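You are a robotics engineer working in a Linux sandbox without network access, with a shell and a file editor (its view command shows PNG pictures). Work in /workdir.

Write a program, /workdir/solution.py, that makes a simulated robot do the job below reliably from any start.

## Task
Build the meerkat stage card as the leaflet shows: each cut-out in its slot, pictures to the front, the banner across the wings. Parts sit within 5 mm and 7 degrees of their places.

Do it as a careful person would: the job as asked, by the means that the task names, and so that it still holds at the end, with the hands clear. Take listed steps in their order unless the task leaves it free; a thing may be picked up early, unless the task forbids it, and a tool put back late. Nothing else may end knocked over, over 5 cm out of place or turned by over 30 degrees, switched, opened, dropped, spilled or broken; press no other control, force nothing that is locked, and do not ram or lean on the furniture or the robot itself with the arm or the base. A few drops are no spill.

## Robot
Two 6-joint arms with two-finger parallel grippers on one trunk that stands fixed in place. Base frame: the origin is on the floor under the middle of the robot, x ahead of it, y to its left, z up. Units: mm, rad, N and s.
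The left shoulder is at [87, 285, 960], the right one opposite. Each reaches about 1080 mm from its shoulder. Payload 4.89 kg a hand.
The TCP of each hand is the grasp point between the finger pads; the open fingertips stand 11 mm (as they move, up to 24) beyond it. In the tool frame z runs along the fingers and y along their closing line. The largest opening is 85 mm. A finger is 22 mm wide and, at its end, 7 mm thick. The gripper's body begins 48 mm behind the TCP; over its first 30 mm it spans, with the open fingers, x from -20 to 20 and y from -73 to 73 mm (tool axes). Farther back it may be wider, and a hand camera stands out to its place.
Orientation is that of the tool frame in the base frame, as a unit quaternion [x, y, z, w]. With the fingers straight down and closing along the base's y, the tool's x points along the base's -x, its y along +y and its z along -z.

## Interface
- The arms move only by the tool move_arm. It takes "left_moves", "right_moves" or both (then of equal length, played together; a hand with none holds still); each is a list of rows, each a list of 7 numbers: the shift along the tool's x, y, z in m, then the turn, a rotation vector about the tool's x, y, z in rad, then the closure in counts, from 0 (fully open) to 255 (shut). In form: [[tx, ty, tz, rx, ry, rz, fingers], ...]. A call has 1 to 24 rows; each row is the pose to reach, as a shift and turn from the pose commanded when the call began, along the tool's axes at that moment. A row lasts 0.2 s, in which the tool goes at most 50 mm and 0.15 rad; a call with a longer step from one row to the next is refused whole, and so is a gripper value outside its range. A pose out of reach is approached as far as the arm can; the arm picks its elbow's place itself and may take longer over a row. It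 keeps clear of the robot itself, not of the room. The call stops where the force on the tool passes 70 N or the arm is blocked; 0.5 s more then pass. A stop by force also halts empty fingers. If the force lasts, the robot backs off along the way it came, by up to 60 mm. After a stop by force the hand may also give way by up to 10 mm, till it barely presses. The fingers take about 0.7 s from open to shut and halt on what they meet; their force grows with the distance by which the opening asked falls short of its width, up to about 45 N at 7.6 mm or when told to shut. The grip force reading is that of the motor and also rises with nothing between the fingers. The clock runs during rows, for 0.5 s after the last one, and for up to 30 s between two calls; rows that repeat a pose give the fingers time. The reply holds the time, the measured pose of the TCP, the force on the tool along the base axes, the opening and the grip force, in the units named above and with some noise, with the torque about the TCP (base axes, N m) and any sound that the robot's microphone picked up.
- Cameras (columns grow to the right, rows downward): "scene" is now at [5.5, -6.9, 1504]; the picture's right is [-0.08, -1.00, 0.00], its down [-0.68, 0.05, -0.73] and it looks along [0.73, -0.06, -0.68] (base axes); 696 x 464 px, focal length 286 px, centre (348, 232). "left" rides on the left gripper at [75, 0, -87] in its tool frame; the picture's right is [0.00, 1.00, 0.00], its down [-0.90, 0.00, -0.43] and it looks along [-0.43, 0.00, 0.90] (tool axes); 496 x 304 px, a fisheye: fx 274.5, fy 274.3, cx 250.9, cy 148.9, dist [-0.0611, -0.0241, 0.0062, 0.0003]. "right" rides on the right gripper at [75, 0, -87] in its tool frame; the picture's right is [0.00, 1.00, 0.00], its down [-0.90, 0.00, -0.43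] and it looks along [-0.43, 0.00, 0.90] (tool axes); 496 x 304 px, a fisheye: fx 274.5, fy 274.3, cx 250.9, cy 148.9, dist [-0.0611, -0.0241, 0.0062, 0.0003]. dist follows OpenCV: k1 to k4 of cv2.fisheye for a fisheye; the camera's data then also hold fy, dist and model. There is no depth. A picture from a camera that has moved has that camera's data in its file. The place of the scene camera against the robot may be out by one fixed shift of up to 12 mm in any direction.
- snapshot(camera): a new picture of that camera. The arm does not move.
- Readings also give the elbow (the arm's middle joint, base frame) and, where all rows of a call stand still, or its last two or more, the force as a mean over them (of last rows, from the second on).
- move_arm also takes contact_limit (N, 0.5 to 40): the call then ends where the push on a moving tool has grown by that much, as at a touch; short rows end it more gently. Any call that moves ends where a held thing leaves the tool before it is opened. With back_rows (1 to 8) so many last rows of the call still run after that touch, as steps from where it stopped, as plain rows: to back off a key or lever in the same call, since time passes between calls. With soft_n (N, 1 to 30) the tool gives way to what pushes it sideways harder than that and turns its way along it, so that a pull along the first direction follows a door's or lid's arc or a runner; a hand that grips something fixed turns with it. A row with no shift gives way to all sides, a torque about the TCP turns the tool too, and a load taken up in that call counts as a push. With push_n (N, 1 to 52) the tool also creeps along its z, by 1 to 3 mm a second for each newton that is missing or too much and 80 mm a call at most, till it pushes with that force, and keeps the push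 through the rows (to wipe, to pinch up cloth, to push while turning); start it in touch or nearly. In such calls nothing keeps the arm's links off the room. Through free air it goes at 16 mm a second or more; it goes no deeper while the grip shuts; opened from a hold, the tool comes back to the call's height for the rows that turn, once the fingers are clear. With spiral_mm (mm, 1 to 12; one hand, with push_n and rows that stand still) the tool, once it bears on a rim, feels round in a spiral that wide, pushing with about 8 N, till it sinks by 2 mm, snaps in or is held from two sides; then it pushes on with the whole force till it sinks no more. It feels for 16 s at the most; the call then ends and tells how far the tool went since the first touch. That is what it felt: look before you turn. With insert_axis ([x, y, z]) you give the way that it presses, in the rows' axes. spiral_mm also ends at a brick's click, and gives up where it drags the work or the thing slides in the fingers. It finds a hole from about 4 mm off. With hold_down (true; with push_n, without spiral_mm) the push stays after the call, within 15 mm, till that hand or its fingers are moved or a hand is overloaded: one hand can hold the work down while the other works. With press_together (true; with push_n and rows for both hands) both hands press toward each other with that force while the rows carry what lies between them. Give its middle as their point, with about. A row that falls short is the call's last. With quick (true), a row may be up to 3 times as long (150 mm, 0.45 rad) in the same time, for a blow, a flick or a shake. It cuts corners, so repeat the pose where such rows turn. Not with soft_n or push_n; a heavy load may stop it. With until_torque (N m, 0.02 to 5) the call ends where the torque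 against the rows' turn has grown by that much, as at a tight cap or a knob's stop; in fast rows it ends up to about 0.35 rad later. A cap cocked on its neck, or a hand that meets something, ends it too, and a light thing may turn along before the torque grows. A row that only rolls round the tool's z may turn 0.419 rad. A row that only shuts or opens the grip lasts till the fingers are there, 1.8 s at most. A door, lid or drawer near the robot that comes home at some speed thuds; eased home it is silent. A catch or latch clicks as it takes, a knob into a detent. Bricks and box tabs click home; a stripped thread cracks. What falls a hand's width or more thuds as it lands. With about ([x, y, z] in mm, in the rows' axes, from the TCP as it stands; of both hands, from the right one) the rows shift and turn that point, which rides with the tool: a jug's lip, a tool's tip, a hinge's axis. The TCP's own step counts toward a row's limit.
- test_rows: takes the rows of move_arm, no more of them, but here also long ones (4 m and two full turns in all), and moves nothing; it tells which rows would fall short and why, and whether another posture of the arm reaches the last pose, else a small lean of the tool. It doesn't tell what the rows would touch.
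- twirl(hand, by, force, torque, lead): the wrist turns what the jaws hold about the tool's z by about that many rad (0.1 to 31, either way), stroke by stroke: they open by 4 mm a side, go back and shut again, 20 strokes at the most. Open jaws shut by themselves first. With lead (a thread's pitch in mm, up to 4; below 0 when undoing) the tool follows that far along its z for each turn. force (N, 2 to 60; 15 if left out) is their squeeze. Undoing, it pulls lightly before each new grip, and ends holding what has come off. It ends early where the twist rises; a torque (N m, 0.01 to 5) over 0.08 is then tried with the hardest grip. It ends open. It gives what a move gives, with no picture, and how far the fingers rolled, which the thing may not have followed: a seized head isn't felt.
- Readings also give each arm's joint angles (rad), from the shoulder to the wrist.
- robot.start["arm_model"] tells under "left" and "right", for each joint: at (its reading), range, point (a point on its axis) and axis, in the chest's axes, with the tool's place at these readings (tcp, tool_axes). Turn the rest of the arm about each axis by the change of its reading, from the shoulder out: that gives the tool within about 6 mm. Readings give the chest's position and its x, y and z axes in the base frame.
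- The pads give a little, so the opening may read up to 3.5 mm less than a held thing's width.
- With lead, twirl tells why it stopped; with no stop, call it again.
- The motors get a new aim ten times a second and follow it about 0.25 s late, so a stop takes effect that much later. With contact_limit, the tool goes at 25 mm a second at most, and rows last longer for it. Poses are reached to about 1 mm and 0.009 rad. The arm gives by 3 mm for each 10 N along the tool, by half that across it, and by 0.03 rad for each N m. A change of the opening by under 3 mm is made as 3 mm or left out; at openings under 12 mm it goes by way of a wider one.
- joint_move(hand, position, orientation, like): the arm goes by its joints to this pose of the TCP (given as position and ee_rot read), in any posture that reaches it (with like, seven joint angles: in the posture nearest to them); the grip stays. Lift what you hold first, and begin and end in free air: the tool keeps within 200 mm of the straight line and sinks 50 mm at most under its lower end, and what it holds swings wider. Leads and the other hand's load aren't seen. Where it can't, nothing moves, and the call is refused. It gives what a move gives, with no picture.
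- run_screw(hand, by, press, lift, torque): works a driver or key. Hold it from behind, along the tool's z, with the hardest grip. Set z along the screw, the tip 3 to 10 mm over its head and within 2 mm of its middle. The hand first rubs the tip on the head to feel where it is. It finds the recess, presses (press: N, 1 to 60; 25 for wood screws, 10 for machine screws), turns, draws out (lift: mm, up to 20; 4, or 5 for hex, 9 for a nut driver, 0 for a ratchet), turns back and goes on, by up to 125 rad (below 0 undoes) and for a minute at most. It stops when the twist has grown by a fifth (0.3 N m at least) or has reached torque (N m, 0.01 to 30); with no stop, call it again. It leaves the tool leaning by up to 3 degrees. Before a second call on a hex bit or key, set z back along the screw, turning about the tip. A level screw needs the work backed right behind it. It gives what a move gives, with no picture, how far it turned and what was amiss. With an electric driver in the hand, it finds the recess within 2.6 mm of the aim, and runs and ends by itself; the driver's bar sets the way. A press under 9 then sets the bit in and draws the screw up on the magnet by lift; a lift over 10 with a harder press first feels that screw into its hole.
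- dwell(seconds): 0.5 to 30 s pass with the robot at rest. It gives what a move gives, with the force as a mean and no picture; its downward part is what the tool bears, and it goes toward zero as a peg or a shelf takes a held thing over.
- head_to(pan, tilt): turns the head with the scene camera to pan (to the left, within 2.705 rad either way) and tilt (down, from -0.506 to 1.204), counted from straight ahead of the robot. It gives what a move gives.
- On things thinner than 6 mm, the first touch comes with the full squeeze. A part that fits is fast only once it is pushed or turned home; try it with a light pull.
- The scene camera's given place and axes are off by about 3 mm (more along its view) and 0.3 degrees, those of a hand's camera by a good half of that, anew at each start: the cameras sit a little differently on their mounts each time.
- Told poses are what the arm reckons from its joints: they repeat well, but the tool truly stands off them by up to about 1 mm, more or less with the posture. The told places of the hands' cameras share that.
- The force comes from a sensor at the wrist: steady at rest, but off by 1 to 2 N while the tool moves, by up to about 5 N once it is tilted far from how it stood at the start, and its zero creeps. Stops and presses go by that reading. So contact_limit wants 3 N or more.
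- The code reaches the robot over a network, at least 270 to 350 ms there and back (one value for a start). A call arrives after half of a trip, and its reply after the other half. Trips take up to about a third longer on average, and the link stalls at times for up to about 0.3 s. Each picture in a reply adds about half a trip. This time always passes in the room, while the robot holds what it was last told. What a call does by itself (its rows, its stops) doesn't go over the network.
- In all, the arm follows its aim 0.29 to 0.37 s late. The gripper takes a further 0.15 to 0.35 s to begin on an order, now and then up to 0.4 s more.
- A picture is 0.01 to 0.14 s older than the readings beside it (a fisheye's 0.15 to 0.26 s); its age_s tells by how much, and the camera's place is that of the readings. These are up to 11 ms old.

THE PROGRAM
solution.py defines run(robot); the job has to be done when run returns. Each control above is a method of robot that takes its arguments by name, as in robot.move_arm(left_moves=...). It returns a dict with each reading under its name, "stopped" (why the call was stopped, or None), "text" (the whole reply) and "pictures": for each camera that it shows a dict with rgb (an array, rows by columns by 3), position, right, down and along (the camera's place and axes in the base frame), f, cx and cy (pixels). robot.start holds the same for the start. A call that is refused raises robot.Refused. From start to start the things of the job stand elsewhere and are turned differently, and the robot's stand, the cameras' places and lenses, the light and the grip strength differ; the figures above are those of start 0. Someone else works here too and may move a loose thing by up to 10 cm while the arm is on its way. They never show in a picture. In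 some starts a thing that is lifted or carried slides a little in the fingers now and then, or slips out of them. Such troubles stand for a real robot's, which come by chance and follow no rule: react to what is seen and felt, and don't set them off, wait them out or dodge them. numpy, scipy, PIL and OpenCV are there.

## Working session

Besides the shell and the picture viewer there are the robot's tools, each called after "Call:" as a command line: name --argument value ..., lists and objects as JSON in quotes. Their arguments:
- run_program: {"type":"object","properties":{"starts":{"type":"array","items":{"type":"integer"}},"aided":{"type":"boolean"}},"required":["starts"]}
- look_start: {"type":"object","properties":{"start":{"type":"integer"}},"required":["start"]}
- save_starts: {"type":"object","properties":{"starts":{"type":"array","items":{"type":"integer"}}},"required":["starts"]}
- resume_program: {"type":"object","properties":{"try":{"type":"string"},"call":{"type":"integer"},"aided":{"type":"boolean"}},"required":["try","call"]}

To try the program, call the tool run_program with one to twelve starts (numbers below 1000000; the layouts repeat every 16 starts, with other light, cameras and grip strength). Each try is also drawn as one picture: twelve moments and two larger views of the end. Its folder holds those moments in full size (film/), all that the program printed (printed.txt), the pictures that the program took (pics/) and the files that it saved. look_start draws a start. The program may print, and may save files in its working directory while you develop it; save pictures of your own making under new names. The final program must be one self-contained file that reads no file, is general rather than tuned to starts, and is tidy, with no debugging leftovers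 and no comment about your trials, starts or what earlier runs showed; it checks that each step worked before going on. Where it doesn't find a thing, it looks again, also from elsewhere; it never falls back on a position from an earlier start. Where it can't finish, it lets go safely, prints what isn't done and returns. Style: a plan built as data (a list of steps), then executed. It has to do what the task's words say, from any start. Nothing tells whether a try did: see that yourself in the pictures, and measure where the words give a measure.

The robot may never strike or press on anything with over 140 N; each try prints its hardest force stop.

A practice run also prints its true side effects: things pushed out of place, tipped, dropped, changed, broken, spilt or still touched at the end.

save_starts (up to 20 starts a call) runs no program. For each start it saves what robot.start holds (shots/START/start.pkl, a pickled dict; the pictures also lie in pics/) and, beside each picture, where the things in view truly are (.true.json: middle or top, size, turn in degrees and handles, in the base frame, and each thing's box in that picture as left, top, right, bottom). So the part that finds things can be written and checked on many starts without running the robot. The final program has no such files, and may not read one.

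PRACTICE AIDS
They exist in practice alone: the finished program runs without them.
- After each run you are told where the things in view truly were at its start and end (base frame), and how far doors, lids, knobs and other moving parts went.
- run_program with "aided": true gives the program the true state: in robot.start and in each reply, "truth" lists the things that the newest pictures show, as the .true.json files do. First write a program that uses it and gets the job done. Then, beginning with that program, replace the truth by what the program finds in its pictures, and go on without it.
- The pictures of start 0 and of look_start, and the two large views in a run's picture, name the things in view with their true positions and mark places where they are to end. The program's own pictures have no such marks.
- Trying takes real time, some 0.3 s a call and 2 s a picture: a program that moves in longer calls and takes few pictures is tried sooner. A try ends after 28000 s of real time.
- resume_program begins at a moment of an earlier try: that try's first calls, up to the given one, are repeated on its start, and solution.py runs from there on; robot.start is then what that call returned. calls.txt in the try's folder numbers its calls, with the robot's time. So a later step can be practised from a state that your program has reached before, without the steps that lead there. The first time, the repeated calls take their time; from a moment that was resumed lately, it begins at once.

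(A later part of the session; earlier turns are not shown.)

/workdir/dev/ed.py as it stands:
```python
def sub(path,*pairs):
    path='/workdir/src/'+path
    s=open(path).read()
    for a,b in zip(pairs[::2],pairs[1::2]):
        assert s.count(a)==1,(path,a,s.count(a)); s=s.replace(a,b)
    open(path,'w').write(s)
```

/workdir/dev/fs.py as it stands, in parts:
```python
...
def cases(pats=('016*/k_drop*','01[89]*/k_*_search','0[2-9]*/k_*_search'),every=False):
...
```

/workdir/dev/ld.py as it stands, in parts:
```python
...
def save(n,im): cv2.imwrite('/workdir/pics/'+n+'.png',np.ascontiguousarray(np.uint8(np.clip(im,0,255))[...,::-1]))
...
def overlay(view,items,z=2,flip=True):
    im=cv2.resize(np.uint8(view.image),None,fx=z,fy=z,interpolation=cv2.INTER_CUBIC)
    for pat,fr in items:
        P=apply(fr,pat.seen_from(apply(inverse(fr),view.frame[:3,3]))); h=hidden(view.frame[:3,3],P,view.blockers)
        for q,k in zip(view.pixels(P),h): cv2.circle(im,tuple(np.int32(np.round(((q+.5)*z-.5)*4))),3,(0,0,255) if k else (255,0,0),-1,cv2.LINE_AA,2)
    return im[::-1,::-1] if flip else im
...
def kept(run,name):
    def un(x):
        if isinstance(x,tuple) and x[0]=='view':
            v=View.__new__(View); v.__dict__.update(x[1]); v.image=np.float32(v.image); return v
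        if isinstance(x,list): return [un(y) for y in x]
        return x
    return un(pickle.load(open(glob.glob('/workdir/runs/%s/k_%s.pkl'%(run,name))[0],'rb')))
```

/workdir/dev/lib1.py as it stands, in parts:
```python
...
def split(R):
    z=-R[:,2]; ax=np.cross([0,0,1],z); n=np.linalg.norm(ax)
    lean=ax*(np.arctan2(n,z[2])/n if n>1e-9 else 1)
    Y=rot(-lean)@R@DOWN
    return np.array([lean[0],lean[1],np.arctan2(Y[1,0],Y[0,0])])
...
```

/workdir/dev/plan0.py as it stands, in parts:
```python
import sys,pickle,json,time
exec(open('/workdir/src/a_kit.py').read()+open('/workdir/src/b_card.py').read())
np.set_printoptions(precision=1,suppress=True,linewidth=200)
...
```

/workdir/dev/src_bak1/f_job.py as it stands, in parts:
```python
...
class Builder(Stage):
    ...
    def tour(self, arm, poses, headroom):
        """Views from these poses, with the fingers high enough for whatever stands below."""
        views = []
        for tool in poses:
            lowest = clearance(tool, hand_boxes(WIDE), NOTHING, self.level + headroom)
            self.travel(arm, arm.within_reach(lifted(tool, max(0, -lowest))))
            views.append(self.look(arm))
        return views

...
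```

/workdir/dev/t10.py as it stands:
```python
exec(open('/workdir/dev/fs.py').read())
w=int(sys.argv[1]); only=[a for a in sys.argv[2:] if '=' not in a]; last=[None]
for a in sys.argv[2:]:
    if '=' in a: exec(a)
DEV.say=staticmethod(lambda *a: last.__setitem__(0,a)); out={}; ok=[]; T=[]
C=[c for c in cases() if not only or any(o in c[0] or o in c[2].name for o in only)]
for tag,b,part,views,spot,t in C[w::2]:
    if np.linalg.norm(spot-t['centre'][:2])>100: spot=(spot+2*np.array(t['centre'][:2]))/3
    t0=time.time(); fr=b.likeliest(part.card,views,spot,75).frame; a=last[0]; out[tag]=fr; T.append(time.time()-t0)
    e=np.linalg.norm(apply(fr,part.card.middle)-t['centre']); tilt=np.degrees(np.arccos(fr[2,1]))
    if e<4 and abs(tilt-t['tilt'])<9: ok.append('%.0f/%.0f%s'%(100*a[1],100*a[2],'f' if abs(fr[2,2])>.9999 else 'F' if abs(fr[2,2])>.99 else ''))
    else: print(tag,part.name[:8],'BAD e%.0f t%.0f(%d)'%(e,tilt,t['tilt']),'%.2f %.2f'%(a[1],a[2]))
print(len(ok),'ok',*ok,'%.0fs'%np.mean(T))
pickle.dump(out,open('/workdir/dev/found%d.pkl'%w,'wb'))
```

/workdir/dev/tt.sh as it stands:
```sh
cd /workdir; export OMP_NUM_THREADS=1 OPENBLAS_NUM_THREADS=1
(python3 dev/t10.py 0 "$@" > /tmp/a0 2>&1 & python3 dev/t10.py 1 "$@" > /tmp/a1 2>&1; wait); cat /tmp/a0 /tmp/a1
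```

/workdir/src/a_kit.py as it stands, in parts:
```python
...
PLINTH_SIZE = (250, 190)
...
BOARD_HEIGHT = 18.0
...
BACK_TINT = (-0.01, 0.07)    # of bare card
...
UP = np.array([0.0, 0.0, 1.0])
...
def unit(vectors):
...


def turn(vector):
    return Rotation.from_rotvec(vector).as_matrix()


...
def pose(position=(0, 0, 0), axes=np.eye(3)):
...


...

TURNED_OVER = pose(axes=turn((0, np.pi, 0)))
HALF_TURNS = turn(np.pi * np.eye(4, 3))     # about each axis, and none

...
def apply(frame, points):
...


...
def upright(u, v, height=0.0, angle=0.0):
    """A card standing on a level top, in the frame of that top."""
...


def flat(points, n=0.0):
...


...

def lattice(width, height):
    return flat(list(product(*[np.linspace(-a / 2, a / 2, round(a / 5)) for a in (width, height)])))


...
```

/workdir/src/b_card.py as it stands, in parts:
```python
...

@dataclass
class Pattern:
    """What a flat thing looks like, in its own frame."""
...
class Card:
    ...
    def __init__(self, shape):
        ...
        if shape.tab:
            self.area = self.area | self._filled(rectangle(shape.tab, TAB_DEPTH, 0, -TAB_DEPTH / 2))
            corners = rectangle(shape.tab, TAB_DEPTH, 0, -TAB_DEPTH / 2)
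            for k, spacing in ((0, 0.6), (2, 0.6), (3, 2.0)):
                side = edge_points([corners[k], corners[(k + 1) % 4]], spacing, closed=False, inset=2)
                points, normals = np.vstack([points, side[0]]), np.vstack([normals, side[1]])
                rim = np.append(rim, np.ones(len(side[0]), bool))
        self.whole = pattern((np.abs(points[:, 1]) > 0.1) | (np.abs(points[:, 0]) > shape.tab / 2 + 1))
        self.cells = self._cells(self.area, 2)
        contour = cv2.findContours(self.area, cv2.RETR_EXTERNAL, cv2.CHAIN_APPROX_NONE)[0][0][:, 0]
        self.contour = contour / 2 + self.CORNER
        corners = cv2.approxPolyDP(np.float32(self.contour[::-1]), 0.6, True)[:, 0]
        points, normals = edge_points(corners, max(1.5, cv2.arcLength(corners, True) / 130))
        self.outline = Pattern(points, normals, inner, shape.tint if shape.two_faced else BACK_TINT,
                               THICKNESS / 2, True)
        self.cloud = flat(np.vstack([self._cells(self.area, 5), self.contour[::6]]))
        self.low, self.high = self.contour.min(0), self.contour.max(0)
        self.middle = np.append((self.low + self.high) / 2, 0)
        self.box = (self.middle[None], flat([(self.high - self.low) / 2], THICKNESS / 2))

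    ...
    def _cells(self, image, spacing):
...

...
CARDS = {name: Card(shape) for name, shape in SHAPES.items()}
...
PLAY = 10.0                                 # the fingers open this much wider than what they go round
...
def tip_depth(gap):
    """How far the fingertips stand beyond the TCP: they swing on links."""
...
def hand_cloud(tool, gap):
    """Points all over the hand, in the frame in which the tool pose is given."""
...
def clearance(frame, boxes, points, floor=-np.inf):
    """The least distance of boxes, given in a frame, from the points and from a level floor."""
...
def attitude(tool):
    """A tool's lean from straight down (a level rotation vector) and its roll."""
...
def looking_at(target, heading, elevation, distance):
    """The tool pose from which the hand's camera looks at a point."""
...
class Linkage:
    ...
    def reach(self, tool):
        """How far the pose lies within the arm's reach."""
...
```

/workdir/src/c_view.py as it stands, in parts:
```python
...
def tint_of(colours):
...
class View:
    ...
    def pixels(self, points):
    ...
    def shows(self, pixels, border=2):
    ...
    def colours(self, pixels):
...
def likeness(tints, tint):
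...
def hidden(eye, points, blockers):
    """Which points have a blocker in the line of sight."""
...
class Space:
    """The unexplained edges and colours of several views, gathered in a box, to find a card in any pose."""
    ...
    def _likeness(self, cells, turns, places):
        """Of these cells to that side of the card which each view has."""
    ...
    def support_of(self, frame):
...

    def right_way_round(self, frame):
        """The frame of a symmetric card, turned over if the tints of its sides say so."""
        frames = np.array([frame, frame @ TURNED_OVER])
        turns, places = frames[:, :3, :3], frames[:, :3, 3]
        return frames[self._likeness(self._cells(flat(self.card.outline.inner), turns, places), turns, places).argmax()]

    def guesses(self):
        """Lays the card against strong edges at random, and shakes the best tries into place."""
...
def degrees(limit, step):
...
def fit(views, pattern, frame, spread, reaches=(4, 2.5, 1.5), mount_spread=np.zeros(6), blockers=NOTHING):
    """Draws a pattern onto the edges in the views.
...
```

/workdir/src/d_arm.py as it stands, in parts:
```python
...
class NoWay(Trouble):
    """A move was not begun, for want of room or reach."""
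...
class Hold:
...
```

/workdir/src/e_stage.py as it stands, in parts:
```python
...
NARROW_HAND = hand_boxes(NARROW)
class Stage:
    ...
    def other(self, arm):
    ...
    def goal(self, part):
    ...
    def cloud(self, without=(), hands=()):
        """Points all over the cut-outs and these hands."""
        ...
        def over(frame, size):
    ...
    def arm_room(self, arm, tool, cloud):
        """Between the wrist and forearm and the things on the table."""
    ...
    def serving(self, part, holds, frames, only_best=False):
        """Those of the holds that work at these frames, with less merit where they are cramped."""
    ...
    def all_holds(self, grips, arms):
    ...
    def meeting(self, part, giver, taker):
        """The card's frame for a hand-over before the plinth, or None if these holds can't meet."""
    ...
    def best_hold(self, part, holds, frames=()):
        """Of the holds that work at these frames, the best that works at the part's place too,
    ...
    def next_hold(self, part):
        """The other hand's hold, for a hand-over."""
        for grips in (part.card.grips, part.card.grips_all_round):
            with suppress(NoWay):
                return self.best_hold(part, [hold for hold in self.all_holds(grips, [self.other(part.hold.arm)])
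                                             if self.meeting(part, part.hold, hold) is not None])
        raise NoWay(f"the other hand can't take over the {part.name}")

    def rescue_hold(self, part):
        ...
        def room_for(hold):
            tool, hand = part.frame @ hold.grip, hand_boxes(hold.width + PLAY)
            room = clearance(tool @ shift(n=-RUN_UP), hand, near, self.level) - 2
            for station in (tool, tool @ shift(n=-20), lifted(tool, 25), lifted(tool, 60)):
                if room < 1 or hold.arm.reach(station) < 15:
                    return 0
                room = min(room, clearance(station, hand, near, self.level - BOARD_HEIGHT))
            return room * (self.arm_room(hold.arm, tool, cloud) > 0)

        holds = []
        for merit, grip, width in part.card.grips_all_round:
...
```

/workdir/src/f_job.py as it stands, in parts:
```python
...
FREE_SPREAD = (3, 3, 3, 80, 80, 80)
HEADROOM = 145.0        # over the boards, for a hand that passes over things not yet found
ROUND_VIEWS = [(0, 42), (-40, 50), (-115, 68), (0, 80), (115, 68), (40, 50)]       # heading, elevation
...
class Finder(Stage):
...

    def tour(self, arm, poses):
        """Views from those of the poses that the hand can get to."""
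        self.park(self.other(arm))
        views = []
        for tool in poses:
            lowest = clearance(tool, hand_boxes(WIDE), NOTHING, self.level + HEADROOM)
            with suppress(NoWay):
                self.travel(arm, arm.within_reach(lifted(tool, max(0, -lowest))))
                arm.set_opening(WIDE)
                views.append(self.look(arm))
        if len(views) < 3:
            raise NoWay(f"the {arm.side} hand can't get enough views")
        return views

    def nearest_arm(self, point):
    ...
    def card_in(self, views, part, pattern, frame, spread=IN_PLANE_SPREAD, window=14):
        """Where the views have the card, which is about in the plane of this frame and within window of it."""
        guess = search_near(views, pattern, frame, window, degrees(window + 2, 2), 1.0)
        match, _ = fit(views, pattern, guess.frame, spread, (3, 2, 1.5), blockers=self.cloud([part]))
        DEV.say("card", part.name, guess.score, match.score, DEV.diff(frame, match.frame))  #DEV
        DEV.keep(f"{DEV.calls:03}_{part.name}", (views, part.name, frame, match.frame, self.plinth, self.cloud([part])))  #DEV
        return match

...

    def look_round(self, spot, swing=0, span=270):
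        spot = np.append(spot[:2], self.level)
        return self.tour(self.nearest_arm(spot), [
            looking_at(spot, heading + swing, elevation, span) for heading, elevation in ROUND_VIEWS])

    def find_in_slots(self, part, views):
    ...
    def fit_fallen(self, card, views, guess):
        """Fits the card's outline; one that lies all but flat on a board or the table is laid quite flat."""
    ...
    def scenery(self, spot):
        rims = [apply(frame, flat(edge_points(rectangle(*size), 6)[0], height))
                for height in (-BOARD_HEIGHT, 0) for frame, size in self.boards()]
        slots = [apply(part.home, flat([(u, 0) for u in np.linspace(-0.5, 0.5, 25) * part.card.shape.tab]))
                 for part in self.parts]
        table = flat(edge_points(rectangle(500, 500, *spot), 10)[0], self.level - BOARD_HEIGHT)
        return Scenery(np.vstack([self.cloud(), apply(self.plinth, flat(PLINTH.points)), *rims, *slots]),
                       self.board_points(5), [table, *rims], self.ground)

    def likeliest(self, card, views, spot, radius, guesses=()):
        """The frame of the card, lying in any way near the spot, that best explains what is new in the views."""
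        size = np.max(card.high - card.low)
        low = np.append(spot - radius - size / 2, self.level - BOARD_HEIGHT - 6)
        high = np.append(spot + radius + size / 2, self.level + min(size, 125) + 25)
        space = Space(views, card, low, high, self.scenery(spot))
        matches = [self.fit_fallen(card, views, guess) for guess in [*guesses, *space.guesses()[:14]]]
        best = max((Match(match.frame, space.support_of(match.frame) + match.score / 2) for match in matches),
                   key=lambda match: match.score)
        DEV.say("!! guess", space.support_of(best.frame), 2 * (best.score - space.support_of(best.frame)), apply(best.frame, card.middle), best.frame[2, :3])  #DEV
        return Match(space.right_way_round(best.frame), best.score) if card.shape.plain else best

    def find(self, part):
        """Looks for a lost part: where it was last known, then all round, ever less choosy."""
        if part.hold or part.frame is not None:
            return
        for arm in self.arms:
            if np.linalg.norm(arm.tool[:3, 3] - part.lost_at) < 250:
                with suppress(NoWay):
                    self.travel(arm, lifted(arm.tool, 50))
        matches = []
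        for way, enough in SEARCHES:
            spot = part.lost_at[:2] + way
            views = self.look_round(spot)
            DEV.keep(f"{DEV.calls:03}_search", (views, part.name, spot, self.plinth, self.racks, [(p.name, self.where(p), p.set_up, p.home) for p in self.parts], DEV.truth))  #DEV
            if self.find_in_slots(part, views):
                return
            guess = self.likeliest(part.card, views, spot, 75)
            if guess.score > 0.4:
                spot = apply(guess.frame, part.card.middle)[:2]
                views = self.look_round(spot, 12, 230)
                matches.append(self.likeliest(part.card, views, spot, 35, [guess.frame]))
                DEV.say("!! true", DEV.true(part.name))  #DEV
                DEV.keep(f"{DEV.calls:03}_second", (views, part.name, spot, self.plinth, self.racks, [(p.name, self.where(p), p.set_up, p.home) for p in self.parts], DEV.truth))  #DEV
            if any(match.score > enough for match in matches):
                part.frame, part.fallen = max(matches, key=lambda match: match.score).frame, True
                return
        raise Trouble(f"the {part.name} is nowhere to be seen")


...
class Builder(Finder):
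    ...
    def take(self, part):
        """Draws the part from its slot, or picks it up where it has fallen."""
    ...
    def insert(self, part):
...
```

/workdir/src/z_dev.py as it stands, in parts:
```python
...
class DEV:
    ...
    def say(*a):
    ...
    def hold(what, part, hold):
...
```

```bash
cd /workdir && cat > dev/t15.py <<'E'
exec(open('/workdir/dev/fs.py').read())
from collections import Counter
tag,b,part,views,spot,t=[c for c in cases(('021_start69/k_181_search',))][0]
part.fallen=True; m,g,w=[g for g in part.card.grips_all_round if g[2]>3 and abs(g[1][2,2])>.99][2]
giver=Hold(b.arms[0],g,m,w); part.take(giver); giver.arm.gap=w; C=Counter()
for taker in b.all_holds(part.card.grips_all_round,[b.arms[1]]):
    if taker.by_edges: continue
    a,c=giver.grip[:3,2],taker.grip[:3,2]
    axes = Rotation.align_vectors([(0, -1, -1), (0, 1, -1)], [a, c])[0].as_matrix()
    pads = [apply(hold.grip, (0, 0, 14)) for hold in (giver, taker)]
    frame = pose(apply(b.plinth, (0, -PLINTH_SIZE[1] / 2 - 30, 125)) - axes @ np.mean(pads, 0), axes)
    cl=clearance(taker.grip, NARROW_HAND, hand_cloud(giver.grip,w))
    if cl>2: C[(round(np.degrees(np.arctan2(c[0],-c[1]))),round(np.degrees(attitude(frame@giver.grip)[2])),round(np.degrees(attitude(frame@taker.grip)[2])),giver.arm.reach(frame@giver.grip)>15,taker.arm.reach(frame@taker.grip)>15,round(cl))]+=1
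for k in sorted(C): print(k,C[k])
E
python3 dev/t15.py
```

```text
(-180, 0, -180, np.True_, False, 3) 1
(-180, 0, -180, np.True_, False, 5) 1
(-180, 0, -180, np.True_, False, 6) 1
(-180, 0, -180, np.True_, False, 7) 1
(-180, 0, -180, np.True_, False, 9) 2
(-180, 0, -180, np.True_, False, 13) 1
(-180, 0, 0, np.True_, np.True_, 3) 1
(-180, 0, 0, np.True_, np.True_, 5) 1
(-180, 0, 0, np.True_, np.True_, 6) 1
(-180, 0, 0, np.True_, np.True_, 7) 1
(-180, 0, 0, np.True_, np.True_, 9) 2
(-180, 0, 0, np.True_, np.True_, 13) 1
(-160, -20, -180, np.True_, False, 10) 2
(-160, -20, -180, np.True_, False, 16) 1
(-160, -20, -180, np.True_, False, 19) 1
(-160, -20, -180, np.True_, False, 25) 1
(-160, -20, 0, np.True_, np.True_, 10) 2
(-160, -20, 0, np.True_, np.True_, 16) 1
(-160, -20, 0, np.True_, np.True_, 19) 1
(-160, -20, 0, np.True_, np.True_, 25) 1
(-140, -40, 0, np.True_, np.True_, 4) 2
(-140, -40, 0, np.True_, np.True_, 12) 3
(-140, -40, 0, np.True_, np.True_, 20) 2
(-140, -40, 0, np.True_, np.True_, 25) 1
(-140, -40, 0, np.True_, np.True_, 26) 1
(-140, -40, 0, np.True_, np.True_, 29) 1
(-140, -40, 180, np.True_, False, 4) 2
(-140, -40, 180, np.True_, False, 12) 3
(-140, -40, 180, np.True_, False, 20) 2
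(-140, -40, 180, np.True_, False, 25) 1
(-140, -40, 180, np.True_, False, 26) 1
(-140, -40, 180, np.True_, False, 29) 1
(-120, -60, -180, np.True_, False, 6) 2
(-120, -60, -180, np.True_, False, 11) 1
(-120, -60, -180, np.True_, False, 13) 1
(-120, -60, -180, np.True_, False, 15) 1
(-120, -60, -180, np.True_, False, 20) 2
(-120, -60, -180, np.True_, False, 22) 1
(-120, -60, -180, np.True_, False, 24) 1
(-120, -60, -180, np.True_, False, 25) 1
(-120, -60, -180, np.True_, False, 28) 1
(-120, -60, -180, np.True_, False, 29) 1
(-120, -60, 0, np.True_, np.True_, 6) 2
(-120, -60, 0, np.True_, np.True_, 11) 1
(-120, -60, 0, np.True_, np.True_, 13) 1
(-120, -60, 0, np.True_, np.True_, 15) 1
(-120, -60, 0, np.True_, np.True_, 20) 2
(-120, -60, 0, np.True_, np.True_, 22) 1
(-120, -60, 0, np.True_, np.True_, 24) 1
(-120, -60, 0, np.True_, np.True_, 25) 1
(-120, -60, 0, np.True_, np.True_, 28) 1
(-120, -60, 0, np.True_, np.True_, 29) 1
(-100, -80, -180, np.True_, False, 3) 1
(-100, -80, -180, np.True_, False, 6) 1
(-100, -80, -180, np.True_, False, 7) 1
(-100, -80, -180, np.True_, False, 14) 2
(-100, -80, -180, np.True_, False, 15) 1
(-100, -80, -180, np.True_, False, 18) 1
(-100, -80, -180, np.True_, False, 19) 1
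(-100, -80, -180, np.True_, False, 20) 2
(-100, -80, -180, np.True_, False, 21) 1
(-100, -80, -180, np.True_, False, 23) 1
(-100, -80, -180, np.True_, False, 25) 1
(-100, -80, -180, np.True_, False, 26) 1
(-100, -80, -180, np.True_, False, 28) 1
(-100, -80, 0, np.True_, np.True_, 3) 1
(-100, -80, 0, np.True_, np.True_, 6) 1
(-100, -80, 0, np.True_, np.True_, 7) 1
(-100, -80, 0, np.True_, np.True_, 14) 2
(-100, -80, 0, np.True_, np.True_, 15) 1
(-100, -80, 0, np.True_, np.True_, 18) 1
(-100, -80, 0, np.True_, np.True_, 19) 1
(-100, -80, 0, np.True_, np.True_, 20) 2
(-100, -80, 0, np.True_, np.True_, 21) 1
(-100, -80, 0, np.True_, np.True_, 23) 1
(-100, -80, 0, np.True_, np.True_, 25) 1
(-100, -80, 0, np.True_, np.True_, 26) 1
(-100, -80, 0, np.True_, np.True_, 28) 1
(-80, -100, -180, np.True_, False, 3) 2
(-80, -100, -180, np.True_, False, 5) 1
(-80, -100, -180, np.True_, False, 8) 1
(-80, -100, -180, np.True_, False, 11) 1
(-80, -100, -180, np.True_, False, 15) 3
(-80, -100, -180, np.True_, False, 19) 2
(-80, -100, -180, np.True_, False, 21) 1
(-80, -100, -180, np.True_, False, 22) 2
(-80, -100, -180, np.True_, False, 24) 1
(-80, -100, -180, np.True_, False, 25) 1
(-80, -100, -180, np.True_, False, 28) 1
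(-80, -100, 0, np.True_, np.True_, 3) 2
(-80, -100, 0, np.True_, np.True_, 5) 1
(-80, -100, 0, np.True_, np.True_, 8) 1
(-80, -100, 0, np.True_, np.True_, 11) 1
(-80, -100, 0, np.True_, np.True_, 15) 3
(-80, -100, 0, np.True_, np.True_, 19) 2
(-80, -100, 0, np.True_, np.True_, 21) 1
(-80, -100, 0, np.True_, np.True_, 22) 2
(-80, -100, 0, np.True_, np.True_, 24) 1
(-80, -100, 0, np.True_, np.True_, 25) 1
(-80, -100, 0, np.True_, np.True_, 28) 1
(-60, -120, -180, np.True_, False, 8) 1
(-60, -120, -180, np.True_, False, 9) 1
(-60, -120, -180, np.True_, False, 14) 2
(-60, -120, -180, np.True_, False, 18) 1
(-60, -120, -180, np.True_, False, 19) 2
(-60, -120, -180, np.True_, False, 22) 1
(-60, -120, -180, np.True_, False, 25) 1
(-60, -120, -180, np.True_, False, 26) 1
(-60, -120, -180, np.True_, False, 30) 1
(-60, -120, 0, np.True_, np.True_, 8) 1
(-60, -120, 0, np.True_, np.True_, 9) 1
(-60, -120, 0, np.True_, np.True_, 14) 2
(-60, -120, 0, np.True_, np.True_, 18) 1
(-60, -120, 0, np.True_, np.True_, 19) 2
(-60, -120, 0, np.True_, np.True_, 22) 1
(-60, -120, 0, np.True_, np.True_, 25) 1
(-60, -120, 0, np.True_, np.True_, 26) 1
(-60, -120, 0, np.True_, np.True_, 30) 1
(-40, -140, -180, False, False, 6) 1
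(-40, -140, -180, False, False, 8) 1
(-40, -140, -180, False, False, 14) 2
(-40, -140, -180, False, False, 21) 2
(-40, -140, -180, False, False, 26) 1
(-40, -140, -180, False, False, 28) 1
(-40, -140, 0, False, np.True_, 6) 1
(-40, -140, 0, False, np.True_, 8) 1
(-40, -140, 0, False, np.True_, 14) 2
(-40, -140, 0, False, np.True_, 21) 2
(-40, -140, 0, False, np.True_, 26) 1
(-40, -140, 0, False, np.True_, 28) 1
(-20, -160, 0, False, np.True_, 3) 2
(-20, -160, 0, False, np.True_, 11) 2
(-20, -160, 0, False, np.True_, 18) 1
(-20, -160, 0, False, np.True_, 20) 1
(-20, -160, 180, False, False, 3) 2
(-20, -160, 180, False, False, 11) 2
(-20, -160, 180, False, False, 18) 1
(-20, -160, 180, False, False, 20) 1
(0, 180, 0, False, np.True_, 6) 2
(0, 180, 0, False, np.True_, 7) 3
(0, 180, 0, False, np.True_, 14) 2
(0, 180, 180, False, False, 6) 2
(0, 180, 180, False, False, 7) 3
(0, 180, 180, False, False, 14) 2
(20, 160, -180, False, False, 7) 1
(20, 160, -180, False, False, 9) 1
(20, 160, -180, False, False, 14) 1
(20, 160, -180, False, False, 18) 1
(20, 160, -180, False, False, 22) 1
(20, 160, -180, False, False, 25) 1
(20, 160, -180, False, False, 30) 1
(20, 160, 0, False, np.True_, 7) 1
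(20, 160, 0, False, np.True_, 9) 1
(20, 160, 0, False, np.True_, 14) 1
(20, 160, 0, False, np.True_, 18) 1
(20, 160, 0, False, np.True_, 22) 1
(20, 160, 0, False, np.True_, 25) 1
(20, 160, 0, False, np.True_, 30) 1
(40, 140, 0, False, np.True_, 8) 2
(40, 140, 0, False, np.True_, 16) 2
(40, 140, 0, False, np.True_, 24) 2
(40, 140, 0, False, np.True_, 30) 1
(40, 140, 0, False, np.True_, 33) 1
(40, 140, 0, False, np.True_, 35) 1
(40, 140, 180, False, False, 8) 2
(40, 140, 180, False, False, 16) 2
(40, 140, 180, False, False, 24) 2
(40, 140, 180, False, False, 30) 1
(40, 140, 180, False, False, 33) 1
(40, 140, 180, False, False, 35) 1
(60, 120, 0, np.True_, np.True_, 5) 2
(60, 120, 0, np.True_, np.True_, 12) 1
(60, 120, 0, np.True_, np.True_, 13) 1
(60, 120, 0, np.True_, np.True_, 19) 1
(60, 120, 0, np.True_, np.True_, 21) 1
(60, 120, 0, np.True_, np.True_, 26) 1
(60, 120, 0, np.True_, np.True_, 28) 1
(60, 120, 0, np.True_, np.True_, 30) 1
(60, 120, 0, np.True_, np.True_, 35) 1
(60, 120, 0, np.True_, np.True_, 36) 1
(60, 120, 180, np.True_, False, 5) 2
(60, 120, 180, np.True_, False, 12) 1
(60, 120, 180, np.True_, False, 13) 1
(60, 120, 180, np.True_, False, 19) 1
(60, 120, 180, np.True_, False, 21) 1
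(60, 120, 180, np.True_, False, 26) 1
(60, 120, 180, np.True_, False, 28) 1
(60, 120, 180, np.True_, False, 30) 1
(60, 120, 180, np.True_, False, 35) 1
(60, 120, 180, np.True_, False, 36) 1
(80, 100, 0, np.True_, np.True_, 6) 1
(80, 100, 0, np.True_, np.True_, 11) 1
(80, 100, 0, np.True_, np.True_, 12) 2
(80, 100, 0, np.True_, np.True_, 14) 1
(80, 100, 0, np.True_, np.True_, 21) 1
(80, 100, 0, np.True_, np.True_, 22) 1
(80, 100, 0, np.True_, np.True_, 24) 1
(80, 100, 0, np.True_, np.True_, 28) 1
(80, 100, 0, np.True_, np.True_, 29) 1
(80, 100, 0, np.True_, np.True_, 30) 1
(80, 100, 0, np.True_, np.True_, 35) 2
(80, 100, 180, np.True_, False, 6) 1
(80, 100, 180, np.True_, False, 11) 1
(80, 100, 180, np.True_, False, 12) 2
(80, 100, 180, np.True_, False, 14) 1
(80, 100, 180, np.True_, False, 21) 1
(80, 100, 180, np.True_, False, 22) 1
(80, 100, 180, np.True_, False, 24) 1
(80, 100, 180, np.True_, False, 28) 1
(80, 100, 180, np.True_, False, 29) 1
(80, 100, 180, np.True_, False, 30) 1
(80, 100, 180, np.True_, False, 35) 2
(100, 80, 0, np.True_, np.True_, 2) 1
(100, 80, 0, np.True_, np.True_, 10) 1
(100, 80, 0, np.True_, np.True_, 11) 1
(100, 80, 0, np.True_, np.True_, 20) 1
(100, 80, 0, np.True_, np.True_, 22) 1
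(100, 80, 0, np.True_, np.True_, 24) 1
(100, 80, 0, np.True_, np.True_, 26) 1
(100, 80, 0, np.True_, np.True_, 27) 1
(100, 80, 0, np.True_, np.True_, 29) 1
(100, 80, 0, np.True_, np.True_, 33) 1
(100, 80, 0, np.True_, np.True_, 34) 1
(100, 80, 180, np.True_, False, 2) 1
(100, 80, 180, np.True_, False, 10) 1
(100, 80, 180, np.True_, False, 11) 1
(100, 80, 180, np.True_, False, 20) 1
(100, 80, 180, np.True_, False, 22) 1
(100, 80, 180, np.True_, False, 24) 1
(100, 80, 180, np.True_, False, 26) 1
(100, 80, 180, np.True_, False, 27) 1
(100, 80, 180, np.True_, False, 29) 1
(100, 80, 180, np.True_, False, 33) 1
(100, 80, 180, np.True_, False, 34) 1
(120, 60, 0, np.True_, np.True_, 3) 1
(120, 60, 0, np.True_, np.True_, 5) 1
(120, 60, 0, np.True_, np.True_, 9) 1
(120, 60, 0, np.True_, np.True_, 12) 1
(120, 60, 0, np.True_, np.True_, 16) 1
(120, 60, 0, np.True_, np.True_, 20) 1
(120, 60, 0, np.True_, np.True_, 22) 1
(120, 60, 0, np.True_, np.True_, 26) 1
(120, 60, 0, np.True_, np.True_, 28) 1
(120, 60, 0, np.True_, np.True_, 32) 1
(120, 60, 180, np.True_, False, 3) 1
(120, 60, 180, np.True_, False, 5) 1
(120, 60, 180, np.True_, False, 9) 1
(120, 60, 180, np.True_, False, 12) 1
(120, 60, 180, np.True_, False, 16) 1
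(120, 60, 180, np.True_, False, 20) 1
(120, 60, 180, np.True_, False, 22) 1
(120, 60, 180, np.True_, False, 26) 1
(120, 60, 180, np.True_, False, 28) 1
(120, 60, 180, np.True_, False, 32) 1
(140, 40, -180, np.True_, False, 7) 2
(140, 40, -180, np.True_, False, 14) 2
(140, 40, -180, np.True_, False, 22) 2
(140, 40, -180, np.True_, False, 29) 2
(140, 40, 0, np.True_, np.True_, 7) 2
(140, 40, 0, np.True_, np.True_, 14) 2
(140, 40, 0, np.True_, np.True_, 22) 2
(140, 40, 0, np.True_, np.True_, 29) 2
(160, 20, 0, np.True_, np.True_, 9) 2
(160, 20, 0, np.True_, np.True_, 16) 1
(160, 20, 0, np.True_, np.True_, 17) 1
(160, 20, 0, np.True_, np.True_, 24) 1
(160, 20, 0, np.True_, np.True_, 25) 1
(160, 20, 180, np.True_, False, 9) 2
(160, 20, 180, np.True_, False, 16) 1
(160, 20, 180, np.True_, False, 17) 1
(160, 20, 180, np.True_, False, 24) 1
(160, 20, 180, np.True_, False, 25) 1
```

```bash
cd /workdir && cat > dev/t15.py <<'E'
exec(open('/workdir/dev/fs.py').read())
from collections import Counter
tag,b,part,views,spot,t=[c for c in cases(('021_start69/k_181_search',))][0]
def ln(h): c=h.grip[:3,2]; return round(np.degrees(np.arctan2(c[0],-c[1])))
for k,p in enumerate(b.parts):
    for j,q in enumerate(b.parts): q.set_up=j<k; q.frame=None if j<=k else q.home
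    last=b.serving(p,b.all_holds(p.card.grips,b.arms),[b.goal(p)])
    print(p.name,{s:sorted({ln(h) for h in last if h.arm.side==s}) for s in('left','right')})
E
python3 dev/t15.py
```

```text
sky {'left': [-10, 0, 10, 20, 30, 40, 50, 60, 70], 'right': [-70, -60, -50, -40, -30, -20, -10]}
sun {'left': [0, 10, 20, 30, 40], 'right': [-60, -40, -30, -20, -10, 0]}
high dune {'left': [-10, 0, 10, 20, 30, 40, 50, 60], 'right': []}
low dune {'left': [], 'right': [-50, -40, -30, -20]}
termite mound {'left': [-10, 0, 10, 20, 30, 40, 50, 60, 70], 'right': [-60, -50, -40, -30, -20, -10, 0, 10, 20]}
tree {'left': [-50, -40, -30, -20, -10, 0, 10, 20, 30, 40, 50, 60], 'right': [-70, -60, -50, -40, -30, -20, -10, 0]}
trotting meerkat {'left': [-50, -40, -30, 60], 'right': [-60, -50, -40, -30]}
meerkat pup {'left': [-30, -20, -10, 0, 10, 20, 30, 40], 'right': [-70, -60, -50, -40, -30, -20, -10, 0, 10, 20, 30]}
standing meerkat {'left': [-40, -30, -20, -10, 0, 10, 20, 30, 40, 50], 'right': [-70, -60, -50, -40, -30, -20, -10, 0, 10]}
boulder {'left': [-10, 0, 10], 'right': [-10, 0, 10]}
aloe {'left': [-40, -30, -20, -10, 0], 'right': [-60, -50, -40, -30, -20, -10, 0]}
grass {'left': [-20, -10, 0, 10, 20, 30, 40, 50, 60, 70], 'right': [-20, -10, 0, 10]}
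grass {'left': [-30, -20, -10, 0, 10, 20, 30], 'right': [-50, -40, -30, -20, -10, 0, 10, 20, 30]}
wing {'left': [-30, -20, -10, 0, 10], 'right': [0, 10]}
wing {'left': [-10, 0, 10], 'right': [-10, 0, 10, 20]}
banner {'left': [-50, -40, -30, -20, -10, 0, 10, 20, 30, 40, 50, 60, 70], 'right': [-70, -60, -50, -40, -30, -20, -10, 0, 10, 20, 30, 40]}
```

```bash
cd /workdir && python3 - <<'E'
import sys; sys.path.insert(0,'dev')
from ed import sub
sub('e_stage.py','''        """The other hand's hold, for a hand-over."""
        for grips in (part.card.grips, part.card.grips_all_round):
            with suppress(NoWay):
                return self.best_hold(part, [hold for hold in self.all_holds(grips, [self.other(part.hold.arm)])
                                             if self.meeting(part, part.hold, hold) is not None])
        raise NoWay(f"the other hand can't take over the {part.name}")
''','''        """The other hand's hold for a hand-over: one that leads to the part's place, else the firmest."""
        for grips in (part.card.grips, part.card.grips_all_round):
            holds = [hold for hold in self.all_holds(grips, [self.other(part.hold.arm)])
                     if self.meeting(part, part.hold, hold) is not None]
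            with suppress(NoWay):
                return self.best_hold(part, holds)
        if not holds:
            raise NoWay(f"the other hand can't take over the {part.name}")
        return holds[0]
''',
'''                room = min(room, clearance(station, hand, near, self.level - BOARD_HEIGHT))
            return room * (self.arm_room(hold.arm, tool, cloud) > 0)
''','''                room = min(room, clearance(station, hand, near, self.level - BOARD_HEIGHT))
            between = np.array([[0, 0, tip_depth(hold.width) - 22]]), np.array([[10, hold.width / 2 + PLAY / 2, 20]])
            return room * (self.arm_room(hold.arm, tool, cloud) > 0 and clearance(tool, between, near) > 0)
''')
E
cat > dev/t16.py <<'E'
exec(open('/workdir/dev/fs.py').read())
def feats(view,card,frame,blockers):
    inside=card._cells(cv2.erode(card.area,np.ones((13,13),np.uint8)),1)
    points=apply(frame,flat(inside)); px=view.pixels(points)
    px=px[view.shows(px)&~hidden(view.frame[:3,3],points,blockers)]
    if len(px)<60: return None
    g=np.log(cv2.GaussianBlur(view.image.sum(2),None,0.6)+24); bh=cv2.morphologyEx(g,cv2.MORPH_BLACKHAT,np.ones((4,4)))
    L=cv2.remap(bh,np.float32(px[None]),None,cv2.INTER_LINEAR)[0]
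    t=tint_of(view.colours(px[None])[0])-view.white
    return (likeness(t,card.whole.tint)-likeness(t,BACK_TINT)).mean(),np.quantile(L,.96)-np.median(L)
for tag,b,part,views,spot,t in cases():
    if part.name not in('boulder','banner','sun','sky','aloe','grass') or '019_58_3' in tag or '019_58_4' in tag or '019_61_1' in tag: continue
    fr=b.likeliest(part.card,views,np.array(t['centre'][:2]),30).frame; mid=apply(fr,part.card.middle)
    s=''
    for v in views:
        f=feats(v,part.card,fr,np.vstack([b.cloud(),v.blockers])); fa=unit(v.frame[:3,3]-mid)@fr[:3,2]
        if f and abs(fa)>.3: s+=' %s%.0f/%.0f'%('+' if fa>0 else '-',100*abs(f[0]),100*f[1]) if f[0]>0 else ' %s(%.0f)/%.0f'%('+' if fa>0 else '-',-100*f[0],100*f[1])
    print(tag,part.name,'e%.0f'%np.linalg.norm(mid-t['centre']),s,flush=True)
E
python3 dev/t16.py
```

```text
016_24_11 grass e0  +70/13 +71/20 +72/17 +70/18 +72/16 +72/18
016_25_10 aloe e2  +74/29 +74/27 +67/16 +75/28 +76/23
016_29_00 sky e1  -(85)/2 -(85)/3
016_29_09 boulder e1  +13/8 +13/10 +13/11 +13/10 +13/10 +12/8
016_29_12 grass e1  -(87)/1 -(87)/1 -(87)/1 -(87)/1 -(86)/1 -(86)/1
016_30_01 sun e3  -93/8 -53/10 -83/4 -70/4
016_37_01 sun e3  +91/12 +58/17 +73/7
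019_56_254 grass e1  +66/17 +69/24 +70/22 +68/23 +73/19 +73/18
019_56_288 grass e1  +67/17 +68/23 +70/21 +67/23 +72/21 +72/19
019_56_328 grass e1  +61/18 +69/23 +70/22 +67/24 +73/21 +71/19
019_57_072 sky e1  +(89)/1 +(90)/1
019_58_087 sun e2  +83/10 +81/11 +75/11 +81/8
019_61_087 sun e2  +86/14 +71/8 +52/6 +67/12 +65/11 +91/16
019_61_229 sun e3  +63/8 +71/8 +73/8 +57/11 +78/13 +88/16
020_64_133 grass e2  +62/15 +65/13 +72/13 +69/16 +71/18 +65/17
020_70_087 sun e1  +87/16 +88/8 +77/8 +84/18
020_73_073 sky e1  -(90)/1 -(90)/1 -(90)/1 -(90)/1 -(90)/1 -(90)/1
021_65_087 sun e3  +91/9 +90/7 +64/6 +88/7
021_65_414 grass e1  -(87)/3 -(86)/4 -(87)/1 -(87)/1 -(87)/1 -(86)/3
021_69_724 banner e1  -(1)/1 -(1)/1 -(1)/1 -(1)/1 -(1)/1 -(1)/1
021_69_825 banner e0  -(4)/1 -(4)/1 -(4)/1 -(4)/1 -(5)/1 -(6)/1
021_70_459 banner e1  +9/22 +8/21 +6/18 +7/21 +6/19 +8/20
021_73_087 sun e1  -85/14 -79/18 -71/5 -83/13
021_73_410 aloe e1  +73/31 +68/22 +74/23
021_73_614 banner e4  +5/21 +5/21 +5/24
021_73_687 banner e1  -(5)/1 -(5)/1 -(5)/1 -(4)/1 -(6)/2 -(6)/1
```

```bash
cd /workdir && python3 - <<'E'
import sys; sys.path.insert(0,'dev')
from ed import sub
sub('b_card.py','''        self.cells = self._cells(self.area, 2)
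''','''        self.cells = self._cells(self.area, 2)
        inside = self._cells(cv2.erode(self.area, np.ones((13, 13), np.uint8)), 1)
        self.inside = flat(inside[::1 + len(inside) // 1500])
''',
'''        self.middle = np.append((self.low + self.high) / 2, 0)
''','''        self.middle, self.size = np.append((self.low + self.high) / 2, 0), np.max(self.high - self.low)
''')
sub('c_view.py','''    def right_way_round(self, frame):
        """The frame of a symmetric card, turned over if the tints of its sides say so."""
        frames = np.array([frame, frame @ TURNED_OVER])
        turns, places = frames[:, :3, :3], frames[:, :3, 3]
        return frames[self._likeness(self._cells(flat(self.card.outline.inner), turns, places), turns, places).argmax()]

''','',
'''@dataclass
class Match:''','''def right_side(view, card, frame, blockers):
    """About -1 to 1: whether a view has the side of the card that it should; the face has a tint or dark lines."""
    points, eye = apply(frame, card.inside), view.frame[:3, 3]
    pixels = view.pixels(points)
    pixels = pixels[view.shows(pixels) & ~hidden(eye, points, np.vstack([view.blockers, blockers]))]
    facing = unit(eye - points.mean(0)) @ frame[:3, 2]
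    if len(pixels) < 60 or abs(facing) < 0.3 or card.shape.two_faced:
        return 0.0
    brightness = np.log(cv2.GaussianBlur(view.image.sum(2), None, 0.6) + 24)
    lines = cv2.morphologyEx(brightness, cv2.MORPH_BLACKHAT, np.ones((4, 4)))
    lines = cv2.remap(lines, np.float32(pixels[None]), None, cv2.INTER_LINEAR)
    tints = tint_of(view.colours(pixels[None])) - view.white
    printed = min(5 * (np.quantile(lines, 0.96) - np.median(lines)) - 0.25, 0.3)
    return np.sign(facing) * (printed + np.mean(likeness(tints, card.whole.tint) - likeness(tints, BACK_TINT)))


@dataclass
class Match:''')
sub('a_kit.py','''TURNED_OVER = pose(axes=turn((0, np.pi, 0)))
''','')
sub('f_job.py','''    def tour(self, arm, poses):''','''    def tour(self, arm, poses, headroom=HEADROOM):''',
'''self.level + HEADROOM)''','''self.level + headroom)''',
'''    def look_round(self, spot, swing=0, span=270):
        spot = np.append(spot[:2], self.level)
        return self.tour(self.nearest_arm(spot), [
            looking_at(spot, heading + swing, elevation, span) for heading, elevation in ROUND_VIEWS])
''','''    def look_round(self, card, spot, swing=0, span=270):
        spot = np.append(spot[:2], self.level)
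        poses = [looking_at(spot, heading + swing, elevation, span) for heading, elevation in ROUND_VIEWS]
        return self.tour(self.nearest_arm(spot), poses, max(HEADROOM, 0.85 * card.size))
''',
'''        slots = [apply(part.home, flat([(u, 0) for u in np.linspace(-0.5, 0.5, 25) * part.card.shape.tab]))
                 for part in self.parts]
''','''        slots = [apply(part.home, lattice(part.card.shape.tab or part.card.size, 4)) for part in self.parts]
''',
'''        size = np.max(card.high - card.low)
        low = np.append(spot - radius - size / 2, self.level - BOARD_HEIGHT - 6)
        high = np.append(spot + radius + size / 2, self.level + min(size, 125) + 25)
        space = Space(views, card, low, high, self.scenery(spot))
        matches = [self.fit_fallen(card, views, guess) for guess in [*guesses, *space.guesses()[:14]]]
        best = max((Match(match.frame, space.support_of(match.frame) + match.score / 2) for match in matches),
                   key=lambda match: match.score)
        DEV.say("!! guess", space.support_of(best.frame), 2 * (best.score - space.support_of(best.frame)), apply(best.frame, card.middle), best.frame[2, :3])  #DEV
        return Match(space.right_way_round(best.frame), best.score) if card.shape.plain else best
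''','''        low = np.append(spot - radius - card.size / 2, self.level - BOARD_HEIGHT - 6)
        high = np.append(spot + radius + card.size / 2, self.level + max(min(card.size, 125), 0.7 * card.size) + 25)
        space, others = Space(views, card, low, high, self.scenery(spot)), self.cloud()

        def judged(guess):
            match = self.fit_fallen(card, views, guess)
            return Match(match.frame, space.support_of(match.frame) + min(match.score / 2, 2 * match.score - 0.75))

        def merit(match):
            return match.score + 0.4 * np.mean([right_side(view, card, match.frame, others) for view in views])

        best = max(map(judged, [*guesses, *space.guesses()[:14]]), key=lambda match: match.score)
        best = max((judged(best.frame @ pose(card.middle, axes) @ pose(-card.middle)) for axes in HALF_TURNS), key=merit)
        DEV.say("!! guess", space.support_of(best.frame), 2 * (best.score - space.support_of(best.frame)), apply(best.frame, card.middle), best.frame[2, :3])  #DEV
        return best
''',
'''self.look_round(spot)''','''self.look_round(part.card, spot)''',
'''self.look_round(spot, 12, 230)''','''self.look_round(part.card, spot, 12, 230)''',
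'''        match, _ = fit(views, pattern, guess.frame, spread, (3, 2, 1.5), blockers=self.cloud([part]))
''','''        others = self.cloud([part])
        match, _ = fit(views, pattern, guess.frame, spread, (3, 2, 1.5), blockers=others)
        if np.mean([right_side(view, part.card, match.frame, others) for view in views]) < -0.5:
            match.score = 0.0
''')
E
sed -i "s/^def lattice(width, height):/def lattice(width, height):/" src/a_kit.py
cat > dev/t17.py <<'E'
exec(open('/workdir/dev/fs.py').read())
from collections import defaultdict
R=defaultdict(list)
for f in sorted(glob.glob('runs/01[5-8]*/k_[0-9]*.pkl')):
    key=f.split('/k_')[1][:-4]
    if key[4:].replace('_',' ') not in CARDS: continue
    d=kept(f.split('/')[1],key)
    if len(d)<6: continue
    views,name,fr,m,pl,cl=d; views=views if isinstance(views,list) else [views]
    if len(views)==1: R[name].append(right_side(views[0],CARDS[name],m,cl))
for n,r in R.items(): print(n,len(r),np.round(np.quantile(r,[0,.1,.5]),2),end=' | ')
E
python3 dev/t17.py; grep -n "def lattice" -A2 src/a_kit.py
```

```text
sky 32 [0.1  0.22 0.53] | sun 27 [0.8  0.92 1.09] | high dune 32 [0.56 0.69 0.83] | low dune 22 [0.48 0.51 0.65] | termite mound 24 [0.6  0.77 0.91] | tree 28 [0.02 0.06 0.16] | trotting meerkat 26 [-0.09  0.19  0.48] | meerkat pup 22 [0.01 0.09 0.53] | standing meerkat 24 [0.65 0.73 0.8 ] | boulder 23 [-0.03 -0.    0.19] | grass 38 [0.55 0.68 0.73] | wing 38 [0. 0. 0.] | banner 20 [0.27 0.28 0.32] | aloe 16 [0.65 0.7  0.82] | 172:def lattice(width, height):
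173-    return flat(list(product(*[np.linspace(-a / 2, a / 2, round(a / 5)) for a in (width, height)])))
174-
```

```bash
cd /workdir && time bash dev/tt.sh
```

```text
016_24_02 high dun BAD e4 t7(0) 0.43 0.58
021_70_189 trotting BAD e22 t61(90) 0.24 0.53
29 ok 26/67 77/94 63/87f 55/72 72/92f 74/90f 59/73 79/79f 61/86 64/70 66/84f 67/93 60/76 49/78 43/80f 73/93 70/91 75/86 46/85f 59/96f 53/65 61/74f 53/85f 34/59 44/89f 78/93f 25/65 76/94f 64/92f 9s
016_25_10 aloe BAD e95 t90(20) 0.47 0.32
019_57_072 sky BAD e180 t157(29) 0.26 0.24
019_58_499 aloe BAD e8 t94(90) 0.37 0.61
021_69_364 standing BAD e126 t90(16) 0.40 -0.17
26 ok 37/82f 67/88f 34/65 32/65 58/77f 36/87f 44/83f 50/75 59/68 65/85f 64/84f 71/89F 55/83 73/91 69/91 73/81f 39/67 50/81f 63/87f 49/89f 58/88f 57/94f 41/71 36/83 34/76 30/53 9s
real	4m50.674s
user	8m32.826s
sys	0m28.678s
```

```bash
cd /workdir && cat > dev/t18.py <<'E'
exec(open('/workdir/dev/fs.py').read())
rows=[]
for tag,b,part,views,spot,t in cases():
    if not any(o in tag for o in sys.argv[1:]): continue
    card=part.card; c=np.array(t['centre'],float)
    if np.linalg.norm(spot-c[:2])>100: spot=(spot+2*c[:2])/3
    low = np.append(spot - 75 - card.size / 2, b.level - BOARD_HEIGHT - 6); high = np.append(spot + 75 + card.size / 2, b.level + max(min(card.size, 125), 0.7 * card.size) + 25)
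    sp=Space(views,card,low,high,b.scenery(spot)); C=[]
    for az in np.radians(np.arange(0,360,30)):
        ax=turn(np.radians(t['tilt'])*np.array([np.cos(az),np.sin(az),0]))@turn((0,0,np.radians(t['yaw'])))@upright(0,0)[:3,:3]
        m=b.fit_fallen(card,views,pose(c,ax)@pose(-card.middle)); m=b.fit_fallen(card,views,m.frame); C.append((sp.support_of(m.frame)+m.score/2,m))
    m=max(C,key=lambda x:x[0])[1]; fr=m.frame
    o=card.outline; T,P=fr[None,:3,:3],fr[None,:3,3]; pts,nr=flat(o.points),flat(o.normals); tg=np.cross(UP,nr)@fr[:3,:3].T
    rim,inner,ar=(sp._cells(g,T,P) for g in (pts,flat(o.inner),(pts+6*nr)[::3]))
    w=fit(views,card.whole,fr,FREE_SPREAD,(3,2,1.5),blockers=b.cloud())[0]
    print(tag,part.name,'spot off %.0f'%np.linalg.norm(spot-c[:2]),'e%.0f'%np.linalg.norm(apply(fr,card.middle)-c),'support %.2f fit %.2f whole %.2f'%(sp.support_of(fr),m.score,w.score),'edge %.2f like %.2f/%.2f fill %.2f/%.2f h %.0f'%(np.einsum('pi,pij,pj->',tg,sp.edges[rim[0]],tg)/len(pts),sp._likeness(inner,T,P)[0],sp._likeness(ar,T,P)[0],sp.filled[inner].mean(),sp.filled[ar].mean(),sp.heights[rim].min()),'spacing %.1f'%sp.spacing)
    G=sp.guesses(); print('   guesses',[(round(float(sp.support_of(g)),2),round(np.linalg.norm(apply(g,card.middle)-c))) for g in G[:24:2]])
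    row=[]
    for v in views[:6]:
        im=overlay(v,[(card.outline,fr)],2,False); H=130; q=np.int32(np.clip(2*v.pixels(c),(H,H),(992-H,608-H))); row.append(cv2.resize(im[q[1]-H:q[1]+H,q[0]-H:q[0]+H][::-1,::-1],(240,240),interpolation=cv2.INTER_AREA))
    rows.append(np.hstack(row+[row[0]*0]*(6-len(row))))
save('a',np.vstack(rows))
E
python3 dev/t18.py 016_25_10 019_57_072 021_69_364 021_70_189
```

```text
016_25_10 aloe spot off 45 e1 support 0.27 fit 0.79 whole 0.80 edge 0.19 like 0.28/0.30 fill 0.33/0.42 h -0 spacing 2.0
   guesses [(0.48, 96), (0.46, 101), (0.45, 93), (0.44, 100), (0.41, 98), (0.41, 98), (0.41, 97), (0.4, 103), (0.4, 99), (0.39, 92), (0.39, 101), (0.37, 99)]
019_57_072 sky spot off 45 e1 support 0.19 fit 0.61 whole 0.92 edge 0.13 like 0.06/0.07 fill 0.25/0.21 h -3 spacing 2.6
   guesses [(0.34, 186), (0.32, 180), (0.31, 189), (0.3, 187), (0.3, 198), (0.3, 189), (0.3, 177), (0.29, 197), (0.29, 174), (0.28, 186), (0.27, 181), (0.27, 174)]
021_69_364 standing meerkat spot off 68 e2 support 0.27 fit 0.72 whole 0.64 edge 0.14 like 0.23/0.16 fill 0.32/0.08 h -2 spacing 2.0
   guesses [(0.43, 124), (0.43, 111), (0.42, 111), (0.41, 110), (0.4, 122), (0.4, 108), (0.4, 120), (0.38, 109), (0.38, 110), (0.38, 124), (0.36, 111), (0.36, 111)]
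021_70_189 trotting meerkat spot off 97 e1 support 0.16 fit 0.53 whole 0.62 edge 0.08 like 0.16/0.19 fill 0.33/0.36 h 0 spacing 2.0
   guesses [(0.34, 20), (0.33, 20), (0.32, 19), (0.31, 17), (0.3, 19), (0.3, 25), (0.3, 23), (0.29, 17), (0.29, 23), (0.28, 19), (0.28, 17), (0.26, 14)]
```

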